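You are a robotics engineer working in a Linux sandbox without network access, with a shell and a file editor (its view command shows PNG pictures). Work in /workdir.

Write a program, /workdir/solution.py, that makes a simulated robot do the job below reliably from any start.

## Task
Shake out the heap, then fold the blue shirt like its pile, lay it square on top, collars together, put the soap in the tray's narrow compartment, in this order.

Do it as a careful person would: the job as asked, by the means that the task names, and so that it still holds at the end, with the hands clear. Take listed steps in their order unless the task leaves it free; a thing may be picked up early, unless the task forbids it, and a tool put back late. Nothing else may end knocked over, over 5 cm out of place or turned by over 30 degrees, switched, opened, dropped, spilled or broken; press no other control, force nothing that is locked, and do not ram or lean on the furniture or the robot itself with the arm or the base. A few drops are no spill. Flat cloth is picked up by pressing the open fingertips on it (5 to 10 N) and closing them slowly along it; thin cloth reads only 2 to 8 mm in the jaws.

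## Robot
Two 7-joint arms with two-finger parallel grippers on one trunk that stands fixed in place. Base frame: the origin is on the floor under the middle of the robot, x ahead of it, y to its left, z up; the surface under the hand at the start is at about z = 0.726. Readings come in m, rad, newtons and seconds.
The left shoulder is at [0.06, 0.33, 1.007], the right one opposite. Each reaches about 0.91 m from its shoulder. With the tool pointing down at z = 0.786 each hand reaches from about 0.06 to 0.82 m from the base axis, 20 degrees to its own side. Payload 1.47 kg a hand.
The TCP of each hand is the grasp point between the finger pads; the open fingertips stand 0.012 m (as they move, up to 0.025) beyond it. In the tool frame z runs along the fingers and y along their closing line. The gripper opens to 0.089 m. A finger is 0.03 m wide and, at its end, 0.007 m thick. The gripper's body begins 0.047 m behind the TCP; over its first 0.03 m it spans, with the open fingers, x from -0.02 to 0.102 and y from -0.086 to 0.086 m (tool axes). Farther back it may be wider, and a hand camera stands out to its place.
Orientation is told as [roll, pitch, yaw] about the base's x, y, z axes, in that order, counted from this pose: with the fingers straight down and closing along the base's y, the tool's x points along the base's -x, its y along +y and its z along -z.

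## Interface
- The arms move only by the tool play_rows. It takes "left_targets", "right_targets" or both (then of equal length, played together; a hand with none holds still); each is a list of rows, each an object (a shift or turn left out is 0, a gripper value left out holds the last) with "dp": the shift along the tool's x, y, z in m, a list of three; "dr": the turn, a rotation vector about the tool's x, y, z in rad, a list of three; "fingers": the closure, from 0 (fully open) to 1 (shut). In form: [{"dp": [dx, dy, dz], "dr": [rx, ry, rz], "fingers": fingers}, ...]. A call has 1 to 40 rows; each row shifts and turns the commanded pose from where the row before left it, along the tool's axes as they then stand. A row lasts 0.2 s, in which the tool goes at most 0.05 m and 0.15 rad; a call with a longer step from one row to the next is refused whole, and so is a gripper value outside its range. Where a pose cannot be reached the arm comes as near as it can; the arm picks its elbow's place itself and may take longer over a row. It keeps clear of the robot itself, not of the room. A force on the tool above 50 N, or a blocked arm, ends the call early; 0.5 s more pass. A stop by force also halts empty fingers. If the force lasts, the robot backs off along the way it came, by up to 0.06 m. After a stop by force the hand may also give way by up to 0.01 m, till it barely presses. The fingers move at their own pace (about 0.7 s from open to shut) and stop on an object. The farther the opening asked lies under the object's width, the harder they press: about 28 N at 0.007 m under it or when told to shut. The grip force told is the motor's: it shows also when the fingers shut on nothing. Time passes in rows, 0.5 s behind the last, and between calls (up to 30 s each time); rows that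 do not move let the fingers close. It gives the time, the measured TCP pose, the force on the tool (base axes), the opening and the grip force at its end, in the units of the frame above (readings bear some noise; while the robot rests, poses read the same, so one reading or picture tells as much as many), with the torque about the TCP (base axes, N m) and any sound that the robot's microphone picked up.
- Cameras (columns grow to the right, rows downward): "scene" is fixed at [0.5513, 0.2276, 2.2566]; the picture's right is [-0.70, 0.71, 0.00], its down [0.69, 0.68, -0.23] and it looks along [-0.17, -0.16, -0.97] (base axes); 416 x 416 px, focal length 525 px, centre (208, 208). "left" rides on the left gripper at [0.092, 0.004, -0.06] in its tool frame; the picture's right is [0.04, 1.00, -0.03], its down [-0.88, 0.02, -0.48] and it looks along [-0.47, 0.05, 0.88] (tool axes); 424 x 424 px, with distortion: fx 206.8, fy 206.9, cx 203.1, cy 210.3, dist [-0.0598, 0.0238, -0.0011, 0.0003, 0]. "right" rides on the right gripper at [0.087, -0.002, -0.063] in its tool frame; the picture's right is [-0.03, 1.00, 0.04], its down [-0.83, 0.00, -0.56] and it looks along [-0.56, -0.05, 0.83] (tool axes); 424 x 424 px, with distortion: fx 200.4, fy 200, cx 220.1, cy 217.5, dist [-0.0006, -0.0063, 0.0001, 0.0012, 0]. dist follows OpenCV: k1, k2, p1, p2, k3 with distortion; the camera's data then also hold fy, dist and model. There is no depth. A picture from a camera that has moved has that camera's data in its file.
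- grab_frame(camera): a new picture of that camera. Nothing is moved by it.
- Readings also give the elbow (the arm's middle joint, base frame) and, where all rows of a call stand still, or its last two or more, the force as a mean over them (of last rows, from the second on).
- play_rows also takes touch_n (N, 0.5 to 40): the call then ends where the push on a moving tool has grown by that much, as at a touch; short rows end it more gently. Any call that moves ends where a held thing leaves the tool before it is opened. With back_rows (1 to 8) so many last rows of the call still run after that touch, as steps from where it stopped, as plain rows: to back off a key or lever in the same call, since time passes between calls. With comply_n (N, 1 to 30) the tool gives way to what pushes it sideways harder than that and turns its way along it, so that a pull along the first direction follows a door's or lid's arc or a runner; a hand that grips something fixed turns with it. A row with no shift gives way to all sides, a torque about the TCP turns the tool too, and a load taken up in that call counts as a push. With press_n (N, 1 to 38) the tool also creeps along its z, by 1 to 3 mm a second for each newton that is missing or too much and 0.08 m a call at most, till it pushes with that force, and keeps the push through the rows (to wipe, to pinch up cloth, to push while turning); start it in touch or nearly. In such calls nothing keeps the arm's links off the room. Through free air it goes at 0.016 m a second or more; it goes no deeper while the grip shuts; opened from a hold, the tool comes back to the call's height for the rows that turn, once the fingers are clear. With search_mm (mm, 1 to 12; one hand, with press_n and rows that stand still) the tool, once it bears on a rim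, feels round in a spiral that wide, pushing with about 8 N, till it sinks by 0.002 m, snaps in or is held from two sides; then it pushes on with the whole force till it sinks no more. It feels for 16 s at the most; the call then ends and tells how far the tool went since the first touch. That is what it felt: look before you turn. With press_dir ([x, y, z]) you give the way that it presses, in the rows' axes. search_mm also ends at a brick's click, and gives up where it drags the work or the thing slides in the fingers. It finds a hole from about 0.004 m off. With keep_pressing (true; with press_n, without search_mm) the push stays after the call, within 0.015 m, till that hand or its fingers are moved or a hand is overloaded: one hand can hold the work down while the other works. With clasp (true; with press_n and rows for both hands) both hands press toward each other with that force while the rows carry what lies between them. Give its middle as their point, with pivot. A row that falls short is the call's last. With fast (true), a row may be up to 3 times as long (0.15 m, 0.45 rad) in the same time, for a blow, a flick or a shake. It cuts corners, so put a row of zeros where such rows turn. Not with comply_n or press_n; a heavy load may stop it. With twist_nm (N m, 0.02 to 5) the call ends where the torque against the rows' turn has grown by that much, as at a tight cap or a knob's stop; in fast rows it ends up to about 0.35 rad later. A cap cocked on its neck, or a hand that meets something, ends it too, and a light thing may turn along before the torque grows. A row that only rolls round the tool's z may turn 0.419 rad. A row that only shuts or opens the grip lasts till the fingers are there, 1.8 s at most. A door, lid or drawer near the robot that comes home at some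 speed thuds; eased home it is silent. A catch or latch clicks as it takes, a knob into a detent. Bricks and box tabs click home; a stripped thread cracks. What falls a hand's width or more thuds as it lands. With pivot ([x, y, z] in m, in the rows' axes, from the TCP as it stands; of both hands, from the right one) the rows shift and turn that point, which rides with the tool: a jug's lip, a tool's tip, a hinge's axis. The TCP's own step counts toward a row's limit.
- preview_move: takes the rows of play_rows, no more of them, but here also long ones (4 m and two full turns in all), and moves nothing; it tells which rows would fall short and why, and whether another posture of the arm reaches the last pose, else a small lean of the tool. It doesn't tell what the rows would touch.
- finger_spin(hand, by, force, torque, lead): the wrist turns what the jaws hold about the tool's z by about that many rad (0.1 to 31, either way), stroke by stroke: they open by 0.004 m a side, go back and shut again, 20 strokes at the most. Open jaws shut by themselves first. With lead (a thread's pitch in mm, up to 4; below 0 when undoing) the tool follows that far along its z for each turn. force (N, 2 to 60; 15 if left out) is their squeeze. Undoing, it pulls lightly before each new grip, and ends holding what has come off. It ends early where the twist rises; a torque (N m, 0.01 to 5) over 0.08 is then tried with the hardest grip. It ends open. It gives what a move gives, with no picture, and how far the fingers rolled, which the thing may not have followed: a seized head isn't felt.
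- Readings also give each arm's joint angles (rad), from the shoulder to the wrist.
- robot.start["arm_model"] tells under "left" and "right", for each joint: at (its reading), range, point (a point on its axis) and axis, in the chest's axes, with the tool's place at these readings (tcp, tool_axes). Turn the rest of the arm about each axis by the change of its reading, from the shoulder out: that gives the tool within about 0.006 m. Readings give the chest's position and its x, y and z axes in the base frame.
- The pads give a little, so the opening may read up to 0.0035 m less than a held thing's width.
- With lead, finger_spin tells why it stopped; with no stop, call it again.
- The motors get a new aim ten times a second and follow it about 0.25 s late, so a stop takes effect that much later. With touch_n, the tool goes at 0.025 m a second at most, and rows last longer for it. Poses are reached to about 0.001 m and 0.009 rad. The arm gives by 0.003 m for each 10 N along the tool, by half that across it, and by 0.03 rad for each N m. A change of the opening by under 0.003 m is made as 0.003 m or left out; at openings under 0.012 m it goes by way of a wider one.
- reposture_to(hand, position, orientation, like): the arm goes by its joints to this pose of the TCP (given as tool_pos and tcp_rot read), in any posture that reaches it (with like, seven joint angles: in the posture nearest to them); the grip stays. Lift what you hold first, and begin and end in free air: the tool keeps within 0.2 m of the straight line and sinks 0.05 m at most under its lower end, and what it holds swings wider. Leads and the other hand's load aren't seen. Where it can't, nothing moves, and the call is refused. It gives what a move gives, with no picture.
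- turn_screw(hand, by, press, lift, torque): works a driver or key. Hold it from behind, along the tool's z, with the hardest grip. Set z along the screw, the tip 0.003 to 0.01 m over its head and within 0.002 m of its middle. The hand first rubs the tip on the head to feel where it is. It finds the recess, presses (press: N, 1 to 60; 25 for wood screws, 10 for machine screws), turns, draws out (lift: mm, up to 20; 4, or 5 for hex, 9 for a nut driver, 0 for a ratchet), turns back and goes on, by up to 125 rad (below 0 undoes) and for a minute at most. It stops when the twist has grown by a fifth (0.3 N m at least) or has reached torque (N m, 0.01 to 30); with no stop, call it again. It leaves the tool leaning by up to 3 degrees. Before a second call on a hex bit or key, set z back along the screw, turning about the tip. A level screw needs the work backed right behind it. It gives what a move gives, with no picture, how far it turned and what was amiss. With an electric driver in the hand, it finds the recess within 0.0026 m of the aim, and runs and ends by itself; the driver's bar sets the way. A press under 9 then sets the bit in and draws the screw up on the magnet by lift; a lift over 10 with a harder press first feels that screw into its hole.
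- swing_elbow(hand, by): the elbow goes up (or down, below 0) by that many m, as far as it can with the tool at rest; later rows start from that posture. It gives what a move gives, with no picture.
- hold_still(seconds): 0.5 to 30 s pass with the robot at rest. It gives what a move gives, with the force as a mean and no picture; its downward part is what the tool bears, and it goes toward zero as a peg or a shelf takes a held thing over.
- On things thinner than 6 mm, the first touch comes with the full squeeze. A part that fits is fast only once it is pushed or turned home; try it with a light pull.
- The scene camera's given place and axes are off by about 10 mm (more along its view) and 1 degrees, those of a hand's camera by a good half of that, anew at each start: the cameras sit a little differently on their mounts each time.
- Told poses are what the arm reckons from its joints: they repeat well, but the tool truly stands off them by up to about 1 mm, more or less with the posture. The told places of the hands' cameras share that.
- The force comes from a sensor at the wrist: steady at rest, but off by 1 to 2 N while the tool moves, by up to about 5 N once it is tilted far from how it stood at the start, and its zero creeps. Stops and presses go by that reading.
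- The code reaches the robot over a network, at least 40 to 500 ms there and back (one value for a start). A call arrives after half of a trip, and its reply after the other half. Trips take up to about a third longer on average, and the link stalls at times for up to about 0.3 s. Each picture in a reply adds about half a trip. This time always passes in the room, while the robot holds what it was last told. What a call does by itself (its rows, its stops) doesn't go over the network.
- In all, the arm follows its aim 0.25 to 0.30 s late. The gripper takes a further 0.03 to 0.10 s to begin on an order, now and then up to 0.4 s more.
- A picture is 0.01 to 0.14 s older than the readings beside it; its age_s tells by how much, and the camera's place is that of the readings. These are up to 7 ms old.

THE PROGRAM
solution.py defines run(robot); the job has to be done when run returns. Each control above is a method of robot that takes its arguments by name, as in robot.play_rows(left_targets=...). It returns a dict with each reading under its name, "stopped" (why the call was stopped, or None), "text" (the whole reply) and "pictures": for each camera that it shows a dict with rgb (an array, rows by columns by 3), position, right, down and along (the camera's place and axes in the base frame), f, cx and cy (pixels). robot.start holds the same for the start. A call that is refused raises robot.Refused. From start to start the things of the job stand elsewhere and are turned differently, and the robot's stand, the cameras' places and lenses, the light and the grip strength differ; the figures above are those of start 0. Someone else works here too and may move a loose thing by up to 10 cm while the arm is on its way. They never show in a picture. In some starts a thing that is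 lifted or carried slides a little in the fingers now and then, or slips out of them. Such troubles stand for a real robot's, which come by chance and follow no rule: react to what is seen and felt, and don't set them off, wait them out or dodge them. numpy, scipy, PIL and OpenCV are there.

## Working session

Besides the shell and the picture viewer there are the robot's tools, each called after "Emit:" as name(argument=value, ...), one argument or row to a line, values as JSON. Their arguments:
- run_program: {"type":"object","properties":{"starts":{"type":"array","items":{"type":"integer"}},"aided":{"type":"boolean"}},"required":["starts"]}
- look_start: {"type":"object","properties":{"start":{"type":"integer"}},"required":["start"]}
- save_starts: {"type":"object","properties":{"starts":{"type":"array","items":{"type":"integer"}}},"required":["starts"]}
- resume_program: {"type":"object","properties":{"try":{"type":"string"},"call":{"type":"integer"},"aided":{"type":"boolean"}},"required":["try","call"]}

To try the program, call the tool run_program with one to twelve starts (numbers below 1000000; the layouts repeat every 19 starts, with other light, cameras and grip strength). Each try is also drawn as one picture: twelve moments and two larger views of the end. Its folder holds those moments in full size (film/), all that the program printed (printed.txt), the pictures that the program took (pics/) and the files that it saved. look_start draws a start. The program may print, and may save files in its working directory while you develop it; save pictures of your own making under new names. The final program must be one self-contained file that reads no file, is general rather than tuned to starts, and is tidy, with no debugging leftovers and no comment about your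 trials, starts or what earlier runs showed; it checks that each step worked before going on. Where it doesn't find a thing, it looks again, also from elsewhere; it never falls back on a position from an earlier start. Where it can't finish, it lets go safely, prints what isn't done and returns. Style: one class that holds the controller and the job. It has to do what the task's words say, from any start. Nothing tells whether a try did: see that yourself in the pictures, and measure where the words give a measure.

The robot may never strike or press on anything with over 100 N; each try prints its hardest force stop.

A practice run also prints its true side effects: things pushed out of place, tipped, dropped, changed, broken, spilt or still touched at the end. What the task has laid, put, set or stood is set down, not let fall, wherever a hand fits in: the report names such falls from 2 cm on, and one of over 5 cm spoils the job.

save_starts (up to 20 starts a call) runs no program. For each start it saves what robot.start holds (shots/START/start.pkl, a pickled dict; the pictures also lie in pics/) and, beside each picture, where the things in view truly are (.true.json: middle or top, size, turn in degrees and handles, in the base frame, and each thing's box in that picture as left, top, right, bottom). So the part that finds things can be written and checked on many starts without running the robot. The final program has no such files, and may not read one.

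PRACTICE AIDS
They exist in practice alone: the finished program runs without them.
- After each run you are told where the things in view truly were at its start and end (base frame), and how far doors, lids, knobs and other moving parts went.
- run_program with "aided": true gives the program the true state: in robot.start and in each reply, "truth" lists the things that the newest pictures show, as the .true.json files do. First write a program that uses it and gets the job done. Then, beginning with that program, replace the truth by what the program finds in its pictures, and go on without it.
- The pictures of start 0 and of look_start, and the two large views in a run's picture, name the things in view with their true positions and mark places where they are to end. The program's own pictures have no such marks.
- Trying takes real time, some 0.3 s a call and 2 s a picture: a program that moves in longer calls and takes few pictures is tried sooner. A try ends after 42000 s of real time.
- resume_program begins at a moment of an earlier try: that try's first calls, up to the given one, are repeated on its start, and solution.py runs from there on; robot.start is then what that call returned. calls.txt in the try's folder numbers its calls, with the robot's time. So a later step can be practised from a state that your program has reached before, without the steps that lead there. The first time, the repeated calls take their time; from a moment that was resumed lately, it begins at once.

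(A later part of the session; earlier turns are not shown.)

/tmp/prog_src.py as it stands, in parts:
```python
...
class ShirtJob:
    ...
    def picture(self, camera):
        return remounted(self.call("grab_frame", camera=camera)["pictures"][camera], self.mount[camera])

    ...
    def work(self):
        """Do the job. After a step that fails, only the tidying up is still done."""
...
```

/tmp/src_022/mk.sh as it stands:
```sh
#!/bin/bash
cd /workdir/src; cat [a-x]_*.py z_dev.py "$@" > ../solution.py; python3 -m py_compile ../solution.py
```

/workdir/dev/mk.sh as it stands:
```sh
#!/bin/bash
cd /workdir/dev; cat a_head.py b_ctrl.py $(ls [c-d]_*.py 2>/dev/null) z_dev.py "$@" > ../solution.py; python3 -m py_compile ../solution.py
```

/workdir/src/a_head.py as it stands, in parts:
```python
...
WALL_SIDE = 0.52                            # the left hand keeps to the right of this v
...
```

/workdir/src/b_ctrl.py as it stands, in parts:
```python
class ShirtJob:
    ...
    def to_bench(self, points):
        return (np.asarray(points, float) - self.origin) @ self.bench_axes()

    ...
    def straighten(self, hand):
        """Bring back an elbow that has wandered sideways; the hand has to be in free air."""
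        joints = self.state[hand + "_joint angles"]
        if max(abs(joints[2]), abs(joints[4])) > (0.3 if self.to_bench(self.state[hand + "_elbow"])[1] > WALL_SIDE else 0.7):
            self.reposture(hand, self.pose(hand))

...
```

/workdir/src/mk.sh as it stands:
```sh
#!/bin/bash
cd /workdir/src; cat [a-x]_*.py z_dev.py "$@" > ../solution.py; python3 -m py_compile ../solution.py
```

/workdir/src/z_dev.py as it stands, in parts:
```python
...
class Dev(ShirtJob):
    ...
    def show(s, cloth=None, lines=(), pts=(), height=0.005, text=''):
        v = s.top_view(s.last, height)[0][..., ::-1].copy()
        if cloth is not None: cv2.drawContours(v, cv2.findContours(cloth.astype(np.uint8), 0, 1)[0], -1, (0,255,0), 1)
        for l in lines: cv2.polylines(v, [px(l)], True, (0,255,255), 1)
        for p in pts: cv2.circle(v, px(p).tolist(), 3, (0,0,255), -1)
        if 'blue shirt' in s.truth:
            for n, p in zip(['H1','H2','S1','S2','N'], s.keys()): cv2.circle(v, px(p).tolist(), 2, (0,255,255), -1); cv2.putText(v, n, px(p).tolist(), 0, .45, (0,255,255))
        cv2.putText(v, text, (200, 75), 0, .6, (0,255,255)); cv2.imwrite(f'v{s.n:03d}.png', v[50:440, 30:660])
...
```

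```bash
cd /workdir; ./ed <<'E'
rep('(0.3 if self.to_bench(self.state[hand + "_elbow"])[1] > WALL_SIDE else 0.7)','(0.3 if self.to_bench(self.shoulder[hand])[1] > WALL_SIDE - 0.11 else 0.7)')
E
cat > /tmp/e.py <<'E'
def experiment(c):
    c.limit = 7; f = c.stack_shirt; c.stack_shirt = lambda: f(1); c.work(); c.picture('right'); c.show(height=.058); c.picture('left'); c.show()
E
src/mk.sh /tmp/e.py
```

```text
(no output)
```

Emit:
run_program(
  starts=[25,37,23],
  aided=true,
)

```text
start 25: the program crashed; ended at 299 s after 156 calls; force stops 0; side effects: shirt basket was pushed out of place; picture: runs/023_start25/film.png
truly, at the start (base frame, m): blue shirt middle [0.556, 0.061, 0.773], its own corners (two of the hem, then the upper outer ends) [[0.649, 0.058, 0.732], [0.543, 0.044, 0.73], [0.65, 0.176, 0.741], [0.617, -0.006, 0.73]], the middle of its top edge [0.451, 0.105, 0.733], 12% lying open; soap middle [0.441, 0.458, 0.742], turned 74.0 degrees; tray's narrow compartment top [0.33, -0.384, 0.733], turned -98.0 degrees
truly, at the end (base frame, m): blue shirt middle [0.514, 0.156, 0.736], its own corners (two of the hem, then the upper outer ends) [[0.31, -0.175, 0.731], [0.57, -0.049, 0.73], [0.873, 0.272, 0.732], [0.453, 0.343, 0.743]], the middle of its top edge [0.537, 0.436, 0.749], 69% lying open; soap middle [0.972, 0.425, 0.746], turned 174.0 degrees; tray's narrow compartment top [0.33, -0.384, 0.733], turned -98.0 degrees
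Traceback (most recent call last):
  File "solution.py", line 1215, in run
    pickle.dump(c.hist, open('hist.pkl', 'wb'))
    ~~~~~~~~~~~^^^^^^^^^^^^^^^^^^^^^^^^^^^^^^^^
AttributeError: Can't get local object 'experiment.<locals>.<lambda>'

start 37: the program crashed; ended at 365 s after 169 calls; force stops 0; side effects: shirt basket hangs over the edge; picture: runs/023_start37/film.png
truly, at the start (base frame, m): blue shirt middle [0.457, -0.157, 0.773], its own corners (two of the hem, then the upper outer ends) [[0.551, -0.151, 0.732], [0.446, -0.175, 0.731], [0.54, -0.034, 0.741], [0.524, -0.218, 0.73]], the middle of its top edge [0.349, -0.123, 0.733], 12% lying open; soap middle [0.298, 0.275, 0.742], turned -123.0 degrees; tray's narrow compartment top [0.266, -0.607, 0.733], turned -90.0 degrees; folded blue shirt middle [0.507, -0.61, 0.762], turned -88.0 degrees; orange van tray middle [0.469, -0.606, 0.738], turned -90.0 degrees; folded blue shirt middle [0.523, -0.603, 0.742], turned -91.0 degrees
truly, at the end (base frame, m): blue shirt middle [0.401, -0.005, 0.734], its own corners (two of the hem, then the upper outer ends) [[0.586, -0.371, 0.731], [0.234, -0.345, 0.736], [0.331, 0.19, 0.738], [0.71, 0.155, 0.732]], the middle of its top edge [0.39, 0.293, 0.731], 82% lying open; soap middle [0.851, 0.252, 0.746], turned 0.0 degrees; tray's narrow compartment top [0.266, -0.607, 0.733], turned -90.0 degrees
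Traceback (most recent call last):
  File "solution.py", line 1215, in run
    pickle.dump(c.hist, open('hist.pkl', 'wb'))
    ~~~~~~~~~~~^^^^^^^^^^^^^^^^^^^^^^^^^^^^^^^^
AttributeError: Can't get local object 'experiment.<locals>.<lambda>'

start 23: the program crashed; ended at 332 s after 161 calls; force stops 0; side effects: shirt basket hangs over the edge; picture: runs/023_start23/film.png
truly, at the start (base frame, m): blue shirt middle [0.555, 0.064, 0.777], its own corners (two of the hem, then the upper outer ends) [[0.494, 0.027, 0.739], [0.606, 0.063, 0.745], [0.57, -0.03, 0.738], [0.515, 0.096, 0.738]], the middle of its top edge [0.679, -0.003, 0.745], 13% lying open; soap middle [0.422, 0.392, 0.749], turned -145.0 degrees; tray's narrow compartment top [0.502, -0.479, 0.741], turned -85.0 degrees
truly, at the end (base frame, m): blue shirt middle [0.552, 0.13, 0.742], its own corners (two of the hem, then the upper outer ends) [[0.414, -0.226, 0.769], [0.788, -0.214, 0.743], [0.843, 0.308, 0.738], [0.468, 0.32, 0.745]], the middle of its top edge [0.506, 0.407, 0.739], 81% lying open; soap middle [0.96, 0.444, 0.753], turned -175.0 degrees; tray's narrow compartment top [0.502, -0.479, 0.741], turned -85.0 degrees
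Traceback (most recent call last):
  File "solution.py", line 1215, in run
    pickle.dump(c.hist, open('hist.pkl', 'wb'))
    ~~~~~~~~~~~^^^^^^^^^^^^^^^^^^^^^^^^^^^^^^^^
AttributeError: Can't get local object 'experiment.<locals>.<lambda>'
```

```bash
cd /workdir; cat sim/sh.py; python3 sim/sh.py 4 'runs/023*'; grep -n "LET GO\|REFUSED\|NECK\|Error\|OOR\|meet" runs/023*/log.txt | cut -c1-220
```

```text
import sys,glob,cv2,numpy as np
ds=sum([sorted(glob.glob(a if '/' in a else '/tmp/sim/'+a)) for a in sys.argv[2:]],[]); n=int(sys.argv[1]); rows=[]
for d in ds:
    f=sorted(glob.glob(d+'/v*.png')); f=f[n:] if n<0 else f; ims=[cv2.putText(cv2.imread(x),d.split('/')[-1].replace('start','')+':'+x[-7:-4],(5,30),0,1,(0,255,255),2) for x in f]
    while len(ims)%abs(n): ims.append(ims[0]*0)
    rows+=[np.hstack(ims[i:i+abs(n)]) for i in range(0,len(ims),abs(n))]
im=np.vstack(rows); k=min(1,1950/max(im.shape)); cv2.imwrite('/workdir/dbg/t.png',cv2.resize(im,None,fx=k,fy=k,interpolation=cv2.INTER_AREA))
runs/023_start23/log.txt:87:LET GO the shirt is not in the jaws
runs/023_start23/log.txt:163:NECK 0.19 False
runs/023_start23/log.txt:207:AssertionError
runs/023_start25/log.txt:87:LET GO the shirt is not in the jaws
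runs/023_start25/log.txt:201:AssertionError
runs/023_start37/log.txt:88:LET GO stopped in row 3 (right hand): the held thing left the tool; the commanded pose is now the measured one
runs/023_start37/log.txt:139:NECK 0.31 True
runs/023_start37/log.txt:141:REFUSED ['travel', 'reposture'] it found no way there; nothing moved
runs/023_start37/log.txt:158:NECK 0.42 False
runs/023_start37/log.txt:178:NECK 0.50 True
runs/023_start37/log.txt:221:AssertionError
```

View /workdir/dbg/t.png

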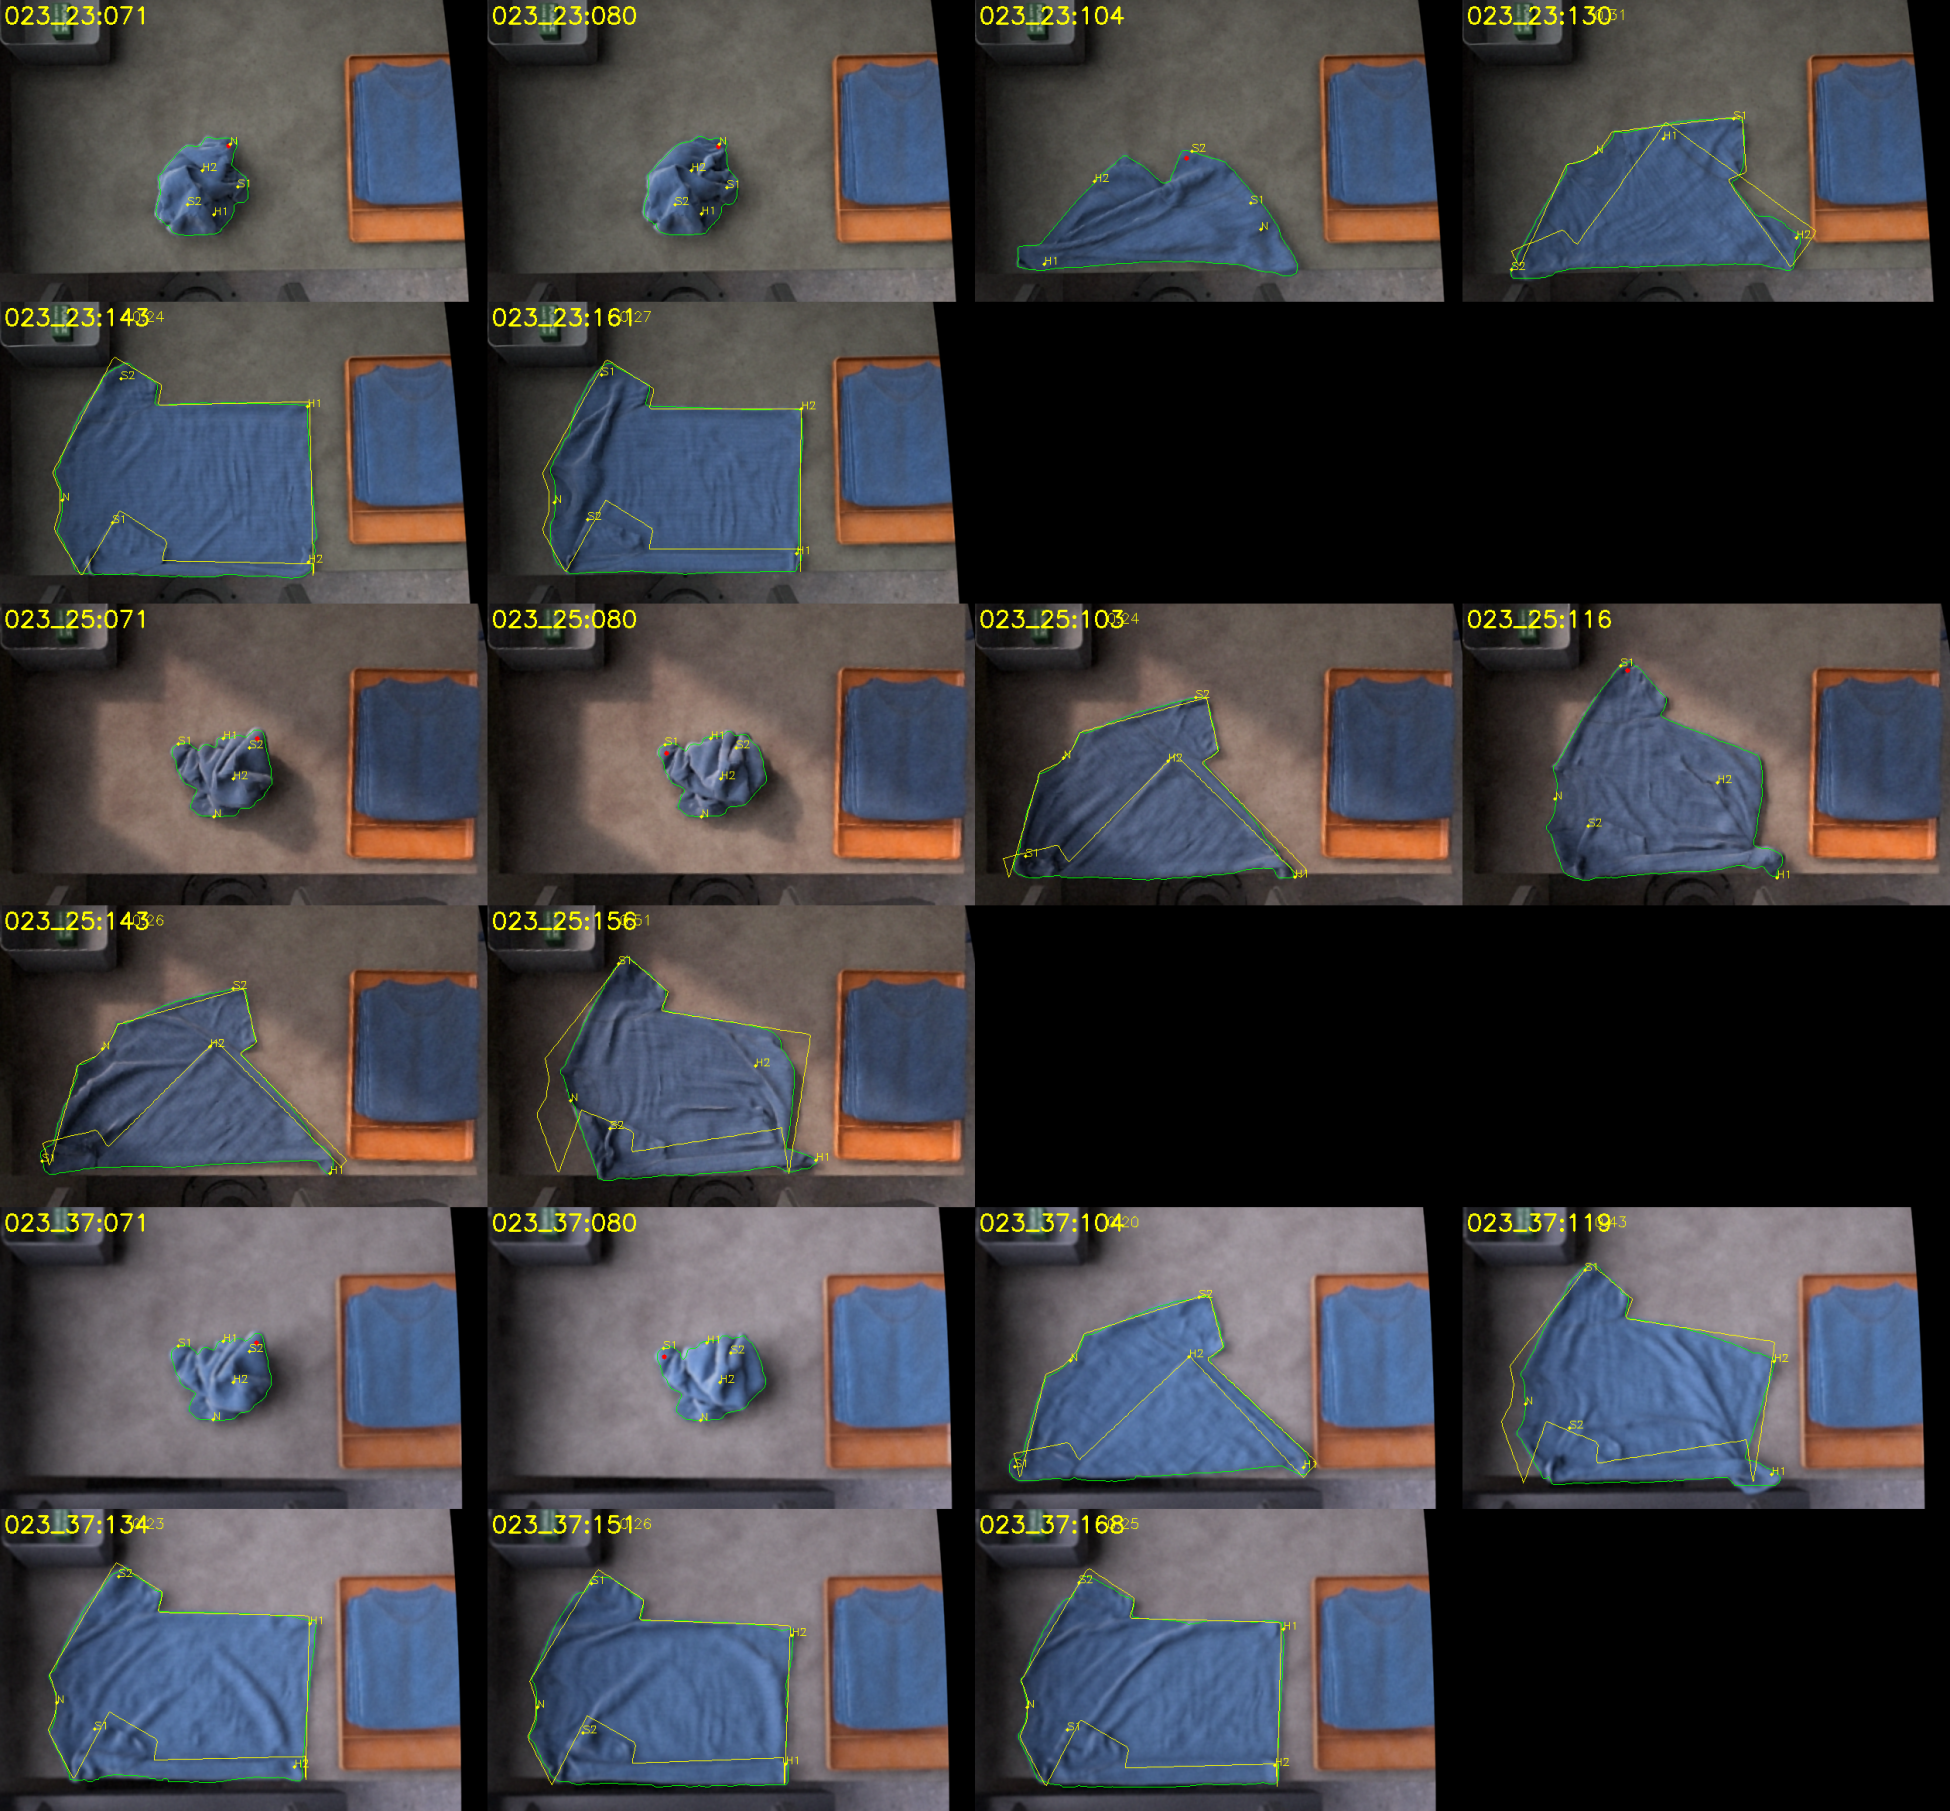

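```bash
cd /workdir; wc -l src/*.py; cat src/mk.sh; cat src/z_dev.py; cat /tmp/e.py
```

```text
  153 src/a_head.py
  193 src/b_ctrl.py
   90 src/c_cam.py
  100 src/d_find.py
  155 src/e_cloth.py
  196 src/f_rigid.py
  217 src/g_shirt.py
   38 src/h_job.py
   73 src/z_dev.py
 1215 total
#!/bin/bash
cd /workdir/src; cat [a-x]_*.py z_dev.py "$@" > ../solution.py; python3 -m py_compile ../solution.py

import time, pickle, traceback, sys
np.set_printoptions(precision=3, suppress=True, linewidth=200)
def px(p): return np.round((np.array([.8,.7])-np.asarray(p)[...,:2])[...,::-1]/.002).astype(np.int32)
class Dev(ShirtJob):
    def __init__(s, robot):
        s.n = 0; s.truth = {}; s.hist = []; s.f = open('log.txt', 'w'); s.note(robot.start); s.last = None
        super().__init__(robot)
    def note(s, r):
        for t in r.get('truth') or []:
            n = t['name']
            if n != 'folded blue shirt' or n not in s.truth or t['centre'][2] > s.truth[n]['centre'][2] - .005: s.truth[n] = t
    def log(s, *a): print(*a, file=s.f, flush=True)
    def keys(s):
        sh = s.truth['blue shirt']; return s.to_bench(sh['own_corners'] + [sh['neck']])
    def memory(s):
        return {k: ('box', *v) if isinstance(v, Box) else v.copy() if hasattr(v, 'copy') else v for k, v in s.__dict__.items() if k not in ('robot','state','cells','f','hist','truth','last','chance','n')}
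    def call(s, name, **k):
        who = [f.name for f in traceback.extract_stack() if f.name not in ('call','move','go','carry','<lambda>','<listcomp>','picture','persist')][-2:]
        t = time.time()
        try: r = super().call(name, **k)
        except Exception as e: s.log('REFUSED', who, str(e)[:200]); raise
        s.n += 1; s.note(r); s.hist.append((name, k, dict(r), s.memory()))
        if name == 'grab_frame':
            s.log(f"[{s.n}] pic {k['camera']} {who[0]}/{who[1]}", *((*np.round(s.keys()*100).astype(int).tolist(), s.truth['blue shirt']['lies_open']) if 'blue shirt' in s.truth else ()))
        else:
            s.log(f"[{s.n}] {who[0]}/{who[1]} {time.time()-t:.0f}s t={r.get('t')} {(r.get('stopped') or '')[10:90]}",
              *[f"{h[0]}:{s.place(h)} w={s.state[h+'_gripper_width']*1000:.1f} F={s.force(h).round(1)}" for h in HANDS if h+'_targets' in k or k.get('hand')==h],
              *[l.replace('out of reach, approached as far as the arm can','OOR') for l in r['text'].split('\n') if 'reach' in l or 'sound' in l or 'heard' in l or 'meet' in l])
        return r
    def picture(s, camera):
        s.last = super().picture(camera); return s.last
    def let_go(s):
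        s.log('LET GO', sys.exc_info()[1]); super().let_go()
    def show(s, cloth=None, lines=(), pts=(), height=0.005, text=''):
        v = s.top_view(s.last, height)[0][..., ::-1].copy()
        if cloth is not None: cv2.drawContours(v, cv2.findContours(cloth.astype(np.uint8), 0, 1)[0], -1, (0,255,0), 1)
        for l in lines: cv2.polylines(v, [px(l)], True, (0,255,255), 1)
        for p in pts: cv2.circle(v, px(p).tolist(), 3, (0,0,255), -1)
        if 'blue shirt' in s.truth:
            for n, p in zip(['H1','H2','S1','S2','N'], s.keys()): cv2.circle(v, px(p).tolist(), 2, (0,255,255), -1); cv2.putText(v, n, px(p).tolist(), 0, .45, (0,255,255))
        cv2.putText(v, text, (200, 75), 0, .6, (0,255,255)); cv2.imwrite(f'v{s.n:03d}.png', v[50:440, 30:660])
    def true_face(s):
        K = s.keys()[:, :2]; a, b = K[4]-K[:2].mean(0), K[1]-K[0]; return a[0]*b[1]-a[1]*b[0] < 0
    def fit_outline(s, cloth, outline, pose):
        p, off = super().fit_outline(cloth, outline, pose); s.log('OUTLINE', p, np.int32(off*1000)); s.show(cloth, pts=p[:2]+turned(outline, p[2]), text='%.3f' % np.percentile(abs(off), 90)); return p, off
    def side_fold_line(s, way):
        r = [()]
        try: r = super().side_fold_line(way); s.log('LINE', *r[0], r[1]); return r
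        finally: s.show(s.find_cloth(s.last), pts=r[0])
    def match_cut(s, cloth):
        r = super().match_cut(cloth); s.seen(cloth, *r); s.limit -= 1; assert s.limit > 0; return r
    limit = 99
    SPAN, TWIST, KEEP = 0.435, 1.0, 1.0
    def neckline(s, *a):
        r = super().neckline(*a); s.log('NECK %.2f' % r, 'blue shirt' in s.truth and s.true_face())
        return float(s.true_face() or a[3] > .02) if s.stand_in else r
    stand_in = False
    def check_packet(s):
        s.picture('right'); s.show(lines=[corners(s.pile)], height=.058); super().check_packet()
    def loose_end(s, cloth):
        r = super().loose_end(cloth); s.show(cloth, pts=[r[1]]); s.limit -= 1; assert s.limit > 0; return r
    def seen(s, cloth, pose, crease, misfit):
        o = turned(resampled(CUT, .01), pose[2])+pose[:2]; o[:, 0] = crease+abs(o[:, 0]-crease); s.log('FIT', pose, '%.3f %.2f' % (crease, misfit)); s.show(cloth, [o], text='%.2f' % misfit)
for _n in ('find_tray', 'find_pile', 'find_soap', 'find_basket', 'best_grips'):
    def _w(s, *a, _n=_n, **k):
        r = getattr(super(Dev, s), _n)(*a, **k); s.log('  ', _n, str(r).replace('array', '').replace('np.float64', '')); return r
    setattr(Dev, _n, _w)
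def run(robot):
    c = Dev(robot)
    try: experiment(c)
    except Exception: c.log(traceback.format_exc())
    pickle.dump(c.hist, open('hist.pkl', 'wb'))
def experiment(c):
    c.limit = 7; f = c.stack_shirt; c.stack_shirt = lambda: f(1); c.work(); c.picture('right'); c.show(height=.058); c.picture('left'); c.show()
```

```bash
cd /workdir; cat src/a_*.py src/b_*.py
```

```text
"""Shake out a heaped shirt, fold it like its pile, stack it there, and put the soap in the tray."""
from collections import namedtuple
from contextlib import suppress
from itertools import product

import cv2
import numpy as np
from scipy import ndimage, optimize
from scipy.spatial.transform import Rotation

HANDS = ("left", "right")
CAMERAS = HANDS + ("scene",)
OTHER = {"left": "right", "right": "left"}
SIDE = {"left": 1, "right": -1}
TOLD_ZERO = np.diag([-1.0, 1.0, -1.0])      # tool axes at a told orientation of zero
CAMERA_AHEAD = np.diag([1.0, -1.0, -1.0])   # tool axes with the fingers down and the camera towards +x
UPPER_ARM, FOREARM = 0.2977, 0.351
WRIST_TO_TIP = (0.076, 0.272)               # along the tool's x and z
TIP_TO_CAMERA = (0.09, 0.0, -0.085)
FINGERTIP = 0.025                           # shut fingertips beyond the TCP
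JAWS = 0.089
REACH = 0.909
HALF_BENCH = 0.6
WALL_SIDE = 0.52                            # the left hand keeps to the right of this v
TRAY_RIM, SOAP_TOP, PILE_TOP = 0.017, 0.026, 0.043

# The cut of the shirt: length from the hem, and half width, from the hem's corner to the collar.
HALF_CUT = np.array([[0, 0.241], [0.392, 0.241], [0.380, 0.292], [0.503, 0.368], [0.668, 0.073], [0.65, 0.025]])
CUT = np.vstack([HALF_CUT, HALF_CUT[::-1] * [1, -1]])
SHOULDER = np.array([0.58, 0.23])
HALF_BODY = np.vstack([np.linspace([0, 0.02], [0, 0.21], 8), np.linspace([0.02, 0.241], [0.36, 0.241], 12), np.linspace([0.602, 0.19], HALF_CUT[4], 5)])
BODY = np.vstack([HALF_BODY, HALF_BODY[::-1] * [1, -1]])      # the rim that shows wherever the sleeves lie
SHIRT_LENGTH = 0.675

Box = namedtuple("Box", "centre angle size")


class Trouble(Exception):
    """A step did not work."""


def unit(angle):
    return np.stack([np.cos(angle), np.sin(angle)], -1)


def heading(vector):
    vector = np.asarray(vector)
    return np.arctan2(vector[..., 1], vector[..., 0])


def wrap(angle, near=0.0, period=2 * np.pi):
    return (angle - near + period / 2) % period - period / 2 + near


def norm(vector):
    return np.linalg.norm(vector, axis=-1)


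def tool_axes(yaw, lean):
    """Tool turned by yaw about the vertical, then tipped so that its fingers lean along the 2-vector lean."""
    yaw, lean = np.asarray(yaw, float), np.asarray(lean, float)
    zero = np.zeros_like(yaw)
    tip = Rotation.from_rotvec(np.stack([lean[..., 1], -lean[..., 0], zero], -1))
    return tip * Rotation.from_rotvec(np.stack([zero, zero, yaw], -1)) * Rotation.from_matrix(CAMERA_AHEAD)


def as_goal(pose):
    return dict(at=pose[:3], yaw=pose[3], lean=pose[4:])


def project(picture, points):
    """Pixel (column, row) of base-frame points; far outside the picture for those the lens cannot see."""
    rays = np.asarray(points, float) - picture["position"]
    depth = np.maximum(rays @ picture["along"], 1e-3)
    x, y = rays @ picture["right"] / depth, rays @ picture["down"] / depth
    k1, k2, p1, p2, k3 = picture.get("dist", np.zeros(5))
    r2 = np.minimum(x * x + y * y, 3.0)
    gain = 1 + r2 * (k1 + r2 * (k2 + r2 * k3))
    x, y = x * gain + 2 * p1 * x * y + p2 * (r2 + 2 * x * x), y * gain + p1 * (r2 + 2 * y * y) + 2 * p2 * x * y
    pixels = np.stack([picture["cx"] + picture["f"] * x, picture["cy"] + picture.get("fy", picture["f"]) * y], -1)
    return np.where(r2[..., None] < 3.0, pixels - 0.5, -1e3)


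def camera_axes(picture):
    return np.stack([picture["right"], picture["down"], picture["along"]], 1)


def remounted(picture, error):
    """The picture with its camera turned and shifted along its own axes by the six values of error."""
    axes = camera_axes(picture)
    right, down, along = (axes @ Rotation.from_rotvec(error[:3]).as_matrix()).T
    return {**picture, "position": picture["position"] + axes @ error[3:], "right": right, "down": down, "along": along}


def blur(image, sigma):
    return cv2.GaussianBlur(image.astype(np.float32), (0, 0), sigma)


def grown(mask, cells):
    """The mask widened by so many cells, or narrowed if that is below zero."""
    if cells < 0:
        return ~grown(~mask, -cells)
    return cv2.distanceTransform((~mask).astype(np.uint8), cv2.DIST_L2, 5) <= cells


def colour_ratio(image, over, under):
    """Log ratio of two colour channels: it hardly changes with the brightness."""
    image = blur(image, 0.8) + 4
    return np.log(image[..., over] / image[..., under])


def largest_blob(mask, clean=3):
    mask = cv2.morphologyEx(mask.astype(np.uint8), cv2.MORPH_OPEN, np.ones((clean, clean), np.uint8))
    outlines, _ = cv2.findContours(mask, cv2.RETR_EXTERNAL, cv2.CHAIN_APPROX_NONE)
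    blob = np.zeros_like(mask)
    if outlines:
        cv2.drawContours(blob, [max(outlines, key=cv2.contourArea)], 0, 1, -1)
    return blob > 0

def flat_axes(angle):
    """Rows: the direction of this heading, and the one to its left."""
    return unit(angle + np.array([0, np.pi / 2]))


def corners(box):
    return box.centre + np.array([[1, 1], [1, -1], [-1, -1], [-1, 1]]) * box.size / 2 @ flat_axes(box.angle)


def box_around(points, near):
    """Smallest box around points, its length taken along the side nearest to the heading near."""
    angle = wrap(np.radians(cv2.minAreaRect(1000 * points.astype(np.float32))[2]), near, np.pi / 2)
    local = points @ flat_axes(angle).T
    return Box((local.min(0) + local.max(0)) / 2 @ flat_axes(angle), angle, np.ptp(local, axis=0))


def resampled(outline, spacing):
    """Evenly spaced points round a closed outline."""
    outline = np.vstack([outline, outline[:1]])
    run = np.r_[0, np.cumsum(norm(np.diff(outline, axis=0)))]
    return np.stack([np.interp(np.arange(0, run[-1], spacing), run, column) for column in outline.T], -1)


def depth_map(mask, cell):
    """How far each cell lies inside the mask; below zero outside it."""
    inner, outer = (cv2.distanceTransform(part.astype(np.uint8), cv2.DIST_L2, 5) for part in (mask, ~mask))
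    return (inner - outer) * cell


def turned(points, angle):
    c, s = np.cos(angle), np.sin(angle)
    return np.stack([c * points[..., 0] - s * points[..., 1], s * points[..., 0] + c * points[..., 1]], -1)



class ShirtJob:
    """Controller and job. Places are given in the bench frame: u inwards from the bench's near edge,
    v to the left of its middle, h above its top."""

    CELL = 0.002
    MAP_U = np.arange(0.80, -0.12, -CELL)
    MAP_V = np.arange(0.70, -0.76, -CELL)

    def __init__(self, robot):
        self.robot = robot
        self.state = robot.start
        self.shoulder = {h: np.array([0.06, 0.33 * SIDE[h], 1.007]) for h in HANDS}
        self.origin = np.array([0.25, 0.0, 0.726])
        self.turn = 0.0
        self.tray = self.tray_home = self.pile = self.basket = self.basket_home = self.basket_rim = self.soap_place = None
        self.chance = np.random.default_rng(0)
        self.mount = {camera: np.zeros(6) for camera in CAMERAS}
        self.cells = np.stack(np.meshgrid(self.MAP_U, self.MAP_V, indexing="ij"), -1)

    # ---------------------------------------------------------------- frames and motion

    def call(self, control, **arguments):
        try:
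            reply = getattr(self.robot, control)(**arguments)
        except self.robot.Refused as refusal:
            raise Trouble(str(refusal)) from refusal
        if "left_tool_pos" in reply:
            self.state = reply
        return reply

    def bench_axes(self):
        c, s = np.cos(self.turn), np.sin(self.turn)
        return np.array([[c, -s, 0], [s, c, 0], [0, 0, 1]])

    def to_base(self, points):
        return np.asarray(points, float) @ self.bench_axes().T + self.origin

    def to_bench(self, points):
        return (np.asarray(points, float) - self.origin) @ self.bench_axes()

    def axes(self, hand):
        """Tool axes of a hand in the base frame, as columns."""
        return Rotation.from_euler("xyz", self.state[hand + "_tcp_rot"]).as_matrix() @ TOLD_ZERO

    def place(self, hand):
        """Place of a hand's fingertips."""
        return self.to_bench(self.state[hand + "_tool_pos"] + FINGERTIP * self.axes(hand)[:, 2])

    def force(self, hand):
        return np.array(self.state[hand + "_wrist_force"]) @ self.bench_axes()

    def holds(self, hand):
        return 0.0008 < self.state[hand + "_gripper_width"] < 0.025

    def from_shoulder(self, hand, points):
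        return np.asarray(points, float) - self.to_bench(self.shoulder[hand])[:np.shape(points)[-1]]

    def outward(self, hand, points):
        """Heading from a hand's shoulder to these places."""
        return heading(self.from_shoulder(hand, points))

    def pose(self, hand):
        """(u, v, h, yaw, lean along u, lean along v) of a hand."""
        axes = self.bench_axes().T @ self.axes(hand)
        flat = norm(axes[:2, 2])
        lean = axes[:2, 2] / max(flat, 1e-9) * np.arctan2(flat, -axes[2, 2])
        camera = CAMERA_AHEAD @ tool_axes(0.0, lean).inv().apply(axes[:, 0])
        place = self.place(hand)
        return np.r_[place, wrap(heading(camera), self.outward(hand, place)), lean]

    def reachable(self, hand, poses):
        """The poses, drawn in to the arm's reach and leaning outwards or inwards as far as that takes."""
        poses = np.array(poses, float)
        arm = self.from_shoulder(hand, poses[:, :3])
        excess = np.maximum(1 - np.sqrt(REACH ** 2 - arm[:, 2] ** 2) / norm(arm[:, :2]), 0)
        poses[:, :2] -= arm[:, :2] * excess[:, None]
        arm = self.from_shoulder(hand, poses[:, :3])
        length, tool = norm(arm), np.hypot(*WRIST_TO_TIP)
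        wrist = np.interp(length, [0.765, 0.919], [0.605, 0.642])
        slack = np.arccos(np.clip((length ** 2 + tool ** 2 - wrist ** 2) / (2 * length * tool), -1, 1))
        least = np.arccos(-arm[:, 2] / norm(arm)) - np.arctan2(*WRIST_TO_TIP) - slack
        room = (norm(arm[:, :2]) - np.interp(arm[:, 2], [0.0, 0.3], [0.18, 0.12])) / tool
        most = np.arcsin(np.minimum(room, 0.9)) + 5 * np.maximum(room - 0.9, 0) - np.arctan2(*WRIST_TO_TIP)
        out = unit(heading(arm))
        lean = (poses[:, 4:] * out).sum(1)
        poses[:, 4:] += out * (np.maximum(np.minimum(lean, most), least) - lean)[:, None]
        return poses

    def move(self, *legs, speed=0.5, **options):
        """Play legs one after the other. A leg maps hands to their goals (at, yaw, lean, gap; each optional)
        and may give its own speed or least number of rows. A goal with a place and no lean is upright.
        Tells whether the hands got there."""
        hands = [h for h in HANDS if any(h in leg for leg in legs)]
        track = {h: [self.pose(h)] for h in hands}
        gaps = {h: [] for h in hands}
        share = np.linspace(0, 1, 25)
        for leg in legs:
            step = 0.198 * min(leg.get("speed", speed), 0.24 if options else 0.74)
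            swing = 0.14 if step < 0.05 else 0.36
            lines, cost = {}, np.full(len(share) - 1, 1e-9)
            for h in hands:
                goal, first = leg.get(h, {}), track[h][-1]
                at = goal.get("at", first[:3])
                last = np.r_[at, goal.get("yaw", first[3]), goal.get("lean", (0, 0) if "at" in goal else first[4:])]
                fit = (lambda poses: self.reachable(h, poses)) if "at" in goal else np.array
                lines[h] = fit(first + share[:, None] * (fit([last])[0] - first))
                lines[h] += (1 - share[:, None]) * (first - lines[h][0])
                axes = tool_axes(lines[h][:, 3], lines[h][:, 4:])
                cost = np.max([cost, (axes[:-1].inv() * axes[1:]).magnitude() / swing,
                               norm(np.diff(lines[h][:, :3] - axes.apply([0, 0, FINGERTIP]), axis=0)) / step], 0)
            cost = np.r_[0, np.cumsum(cost)]
            marks = np.linspace(0, cost[-1], max(leg.get("rows", 1), int(np.ceil(cost[-1]))) + 1)[1:]
            for h in hands:
                track[h] += list(np.stack([np.interp(marks, cost, column) for column in lines[h].T], -1))
                gaps[h] += [leg.get(h, {}).get("gap")] * len(marks)
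        rows = {}
        for h in hands:
            poses = np.array(track[h])
            axes = tool_axes(poses[:, 3], poses[:, 4:])
            shifts = axes[:-1].inv().apply(np.diff(poses[:, :3] - axes.apply([0, 0, FINGERTIP]), axis=0))
            turns = (axes[:-1].inv() * axes[1:]).as_rotvec()
            if norm(shifts).max() > 0.0499 or norm(turns).max() > 0.1499:
                options["fast"] = True
            rows[h] = [{"dp": dp.tolist(), "dr": dr.tolist(), **({} if gap is None else {"fingers": 1 - float(gap) / JAWS})}
                       for dp, dr, gap in zip(shifts, turns, gaps[h])]
        for start in range(0, len(rows[hands[0]]), 40):
            reply = self.call("play_rows", **{h + "_targets": rows[h][start:start + 40] for h in hands}, **options)
            if reply["stopped"] or any(norm(self.place(h) - track[h][:start + 41][-1][:3]) > 0.035 for h in hands):
                return False
        return True

    def go(self, *legs, **options):
        if not self.move(*legs, **options):
            raise Trouble(self.state["stopped"] or "a hand fell short of its goal")

    def shifted(self, hand, by, **more):
        """A goal that keeps the hand's lean."""
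        return dict(at=self.place(hand) + by, lean=self.pose(hand)[4:], **more)

    def arm_line(self, hand, pose):
        """Shoulder, elbow, wrist and fingertips at a pose, with the elbow straight above the line to the wrist."""
        shoulder = self.to_bench(self.shoulder[hand])
        wrist = pose[:3] - tool_axes(pose[3], pose[4:]).apply([WRIST_TO_TIP[0], 0, WRIST_TO_TIP[1]])
        arm = wrist - shoulder
        slope = np.arcsin(arm[2] / norm(arm)) + np.arccos(np.clip((arm @ arm + UPPER_ARM ** 2 - FOREARM ** 2) / (2 * UPPER_ARM * norm(arm)), -1, 1))
        return np.array([shoulder, shoulder + UPPER_ARM * np.r_[np.cos(slope) * unit(heading(arm)), np.sin(slope)], wrist, pose[:3]])

    def reposture(self, hand, pose):
        """Go to a pose by the joints, ending with the elbow straight above the line to the wrist."""
        shoulder, elbow, wrist, _ = self.arm_line(hand, pose)
        out = heading(wrist - shoulder)
        lift = np.arctan2((elbow - shoulder)[:2] @ unit(out), (elbow - shoulder)[2]) - 0.177
        bend = np.arccos(np.clip((elbow - shoulder) @ (wrist - elbow) / UPPER_ARM / norm(wrist - elbow), -1, 1)) + 0.4
        like = [-SIDE[hand] * (out + self.turn), lift, 0, bend, 0, np.pi - pose[4:] @ unit(out) - lift - bend, SIDE[hand] * wrap(pose[3] - out)]
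        axes = self.bench_axes() @ tool_axes(pose[3], pose[4:]).as_matrix()
        self.call("reposture_to", hand=hand, position=(self.to_base(pose[:3]) - FINGERTIP * axes[:, 2]).tolist(), like=[float(q) for q in like],
                  orientation=Rotation.from_matrix(axes @ TOLD_ZERO).as_euler("xyz").tolist())

    def travel(self, goals):
        """Take empty hands through free air to their goals by the joints, which keeps the elbows up."""
        for hands in (list(goals), list(goals)[::-1]):
            try:
                for h in hands:
                    pose = self.reachable(h, [[*goals[h]["at"], goals[h]["yaw"], *goals[h].get("lean", (0, 0))]])[0]
                    if norm(pose - self.pose(h)) > 0.03:
                        self.reposture(h, pose)
                return
            except Trouble:
                pass
        self.go(goals)

    def straighten(self, hand):
        """Bring back an elbow that has wandered sideways; the hand has to be in free air."""
        joints = self.state[hand + "_joint angles"]
        if max(abs(joints[2]), abs(joints[4])) > (0.3 if self.to_bench(self.shoulder[hand])[1] > WALL_SIDE - 0.11 else 0.7):
            self.reposture(hand, self.pose(hand))

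    def farthest(self, hand, v, height, spare=0.015):
        """The greatest u that a hand reaches at this v and height."""
        shoulder = self.to_bench(self.shoulder[hand])
        return shoulder[0] + np.sqrt(max((REACH - spare) ** 2 - (v - shoulder[1]) ** 2 - (height - shoulder[2]) ** 2, 0))

    def level_grip(self, hand, at, yaw, **more):
        """A goal near this yaw with both fingertips equally high, leaning only as far as the reach demands."""
        out = self.outward(hand, at)
        lean = self.reachable(hand, [[*at, 0, 0, 0]])[0, 4:] @ unit(out)
        if abs(lean) > 0.03:
            play = np.interp(abs(lean), [0.3, 0.8], [0.7, 0.2])
            yaw = np.clip(wrap(yaw, out, np.pi), out - play, out + play)
            lean /= np.cos(yaw - out)
        return dict(at=np.add(at, [0, 0, 0.015 * abs(np.sin(lean))]), yaw=yaw, lean=lean * unit(yaw), **more)
```

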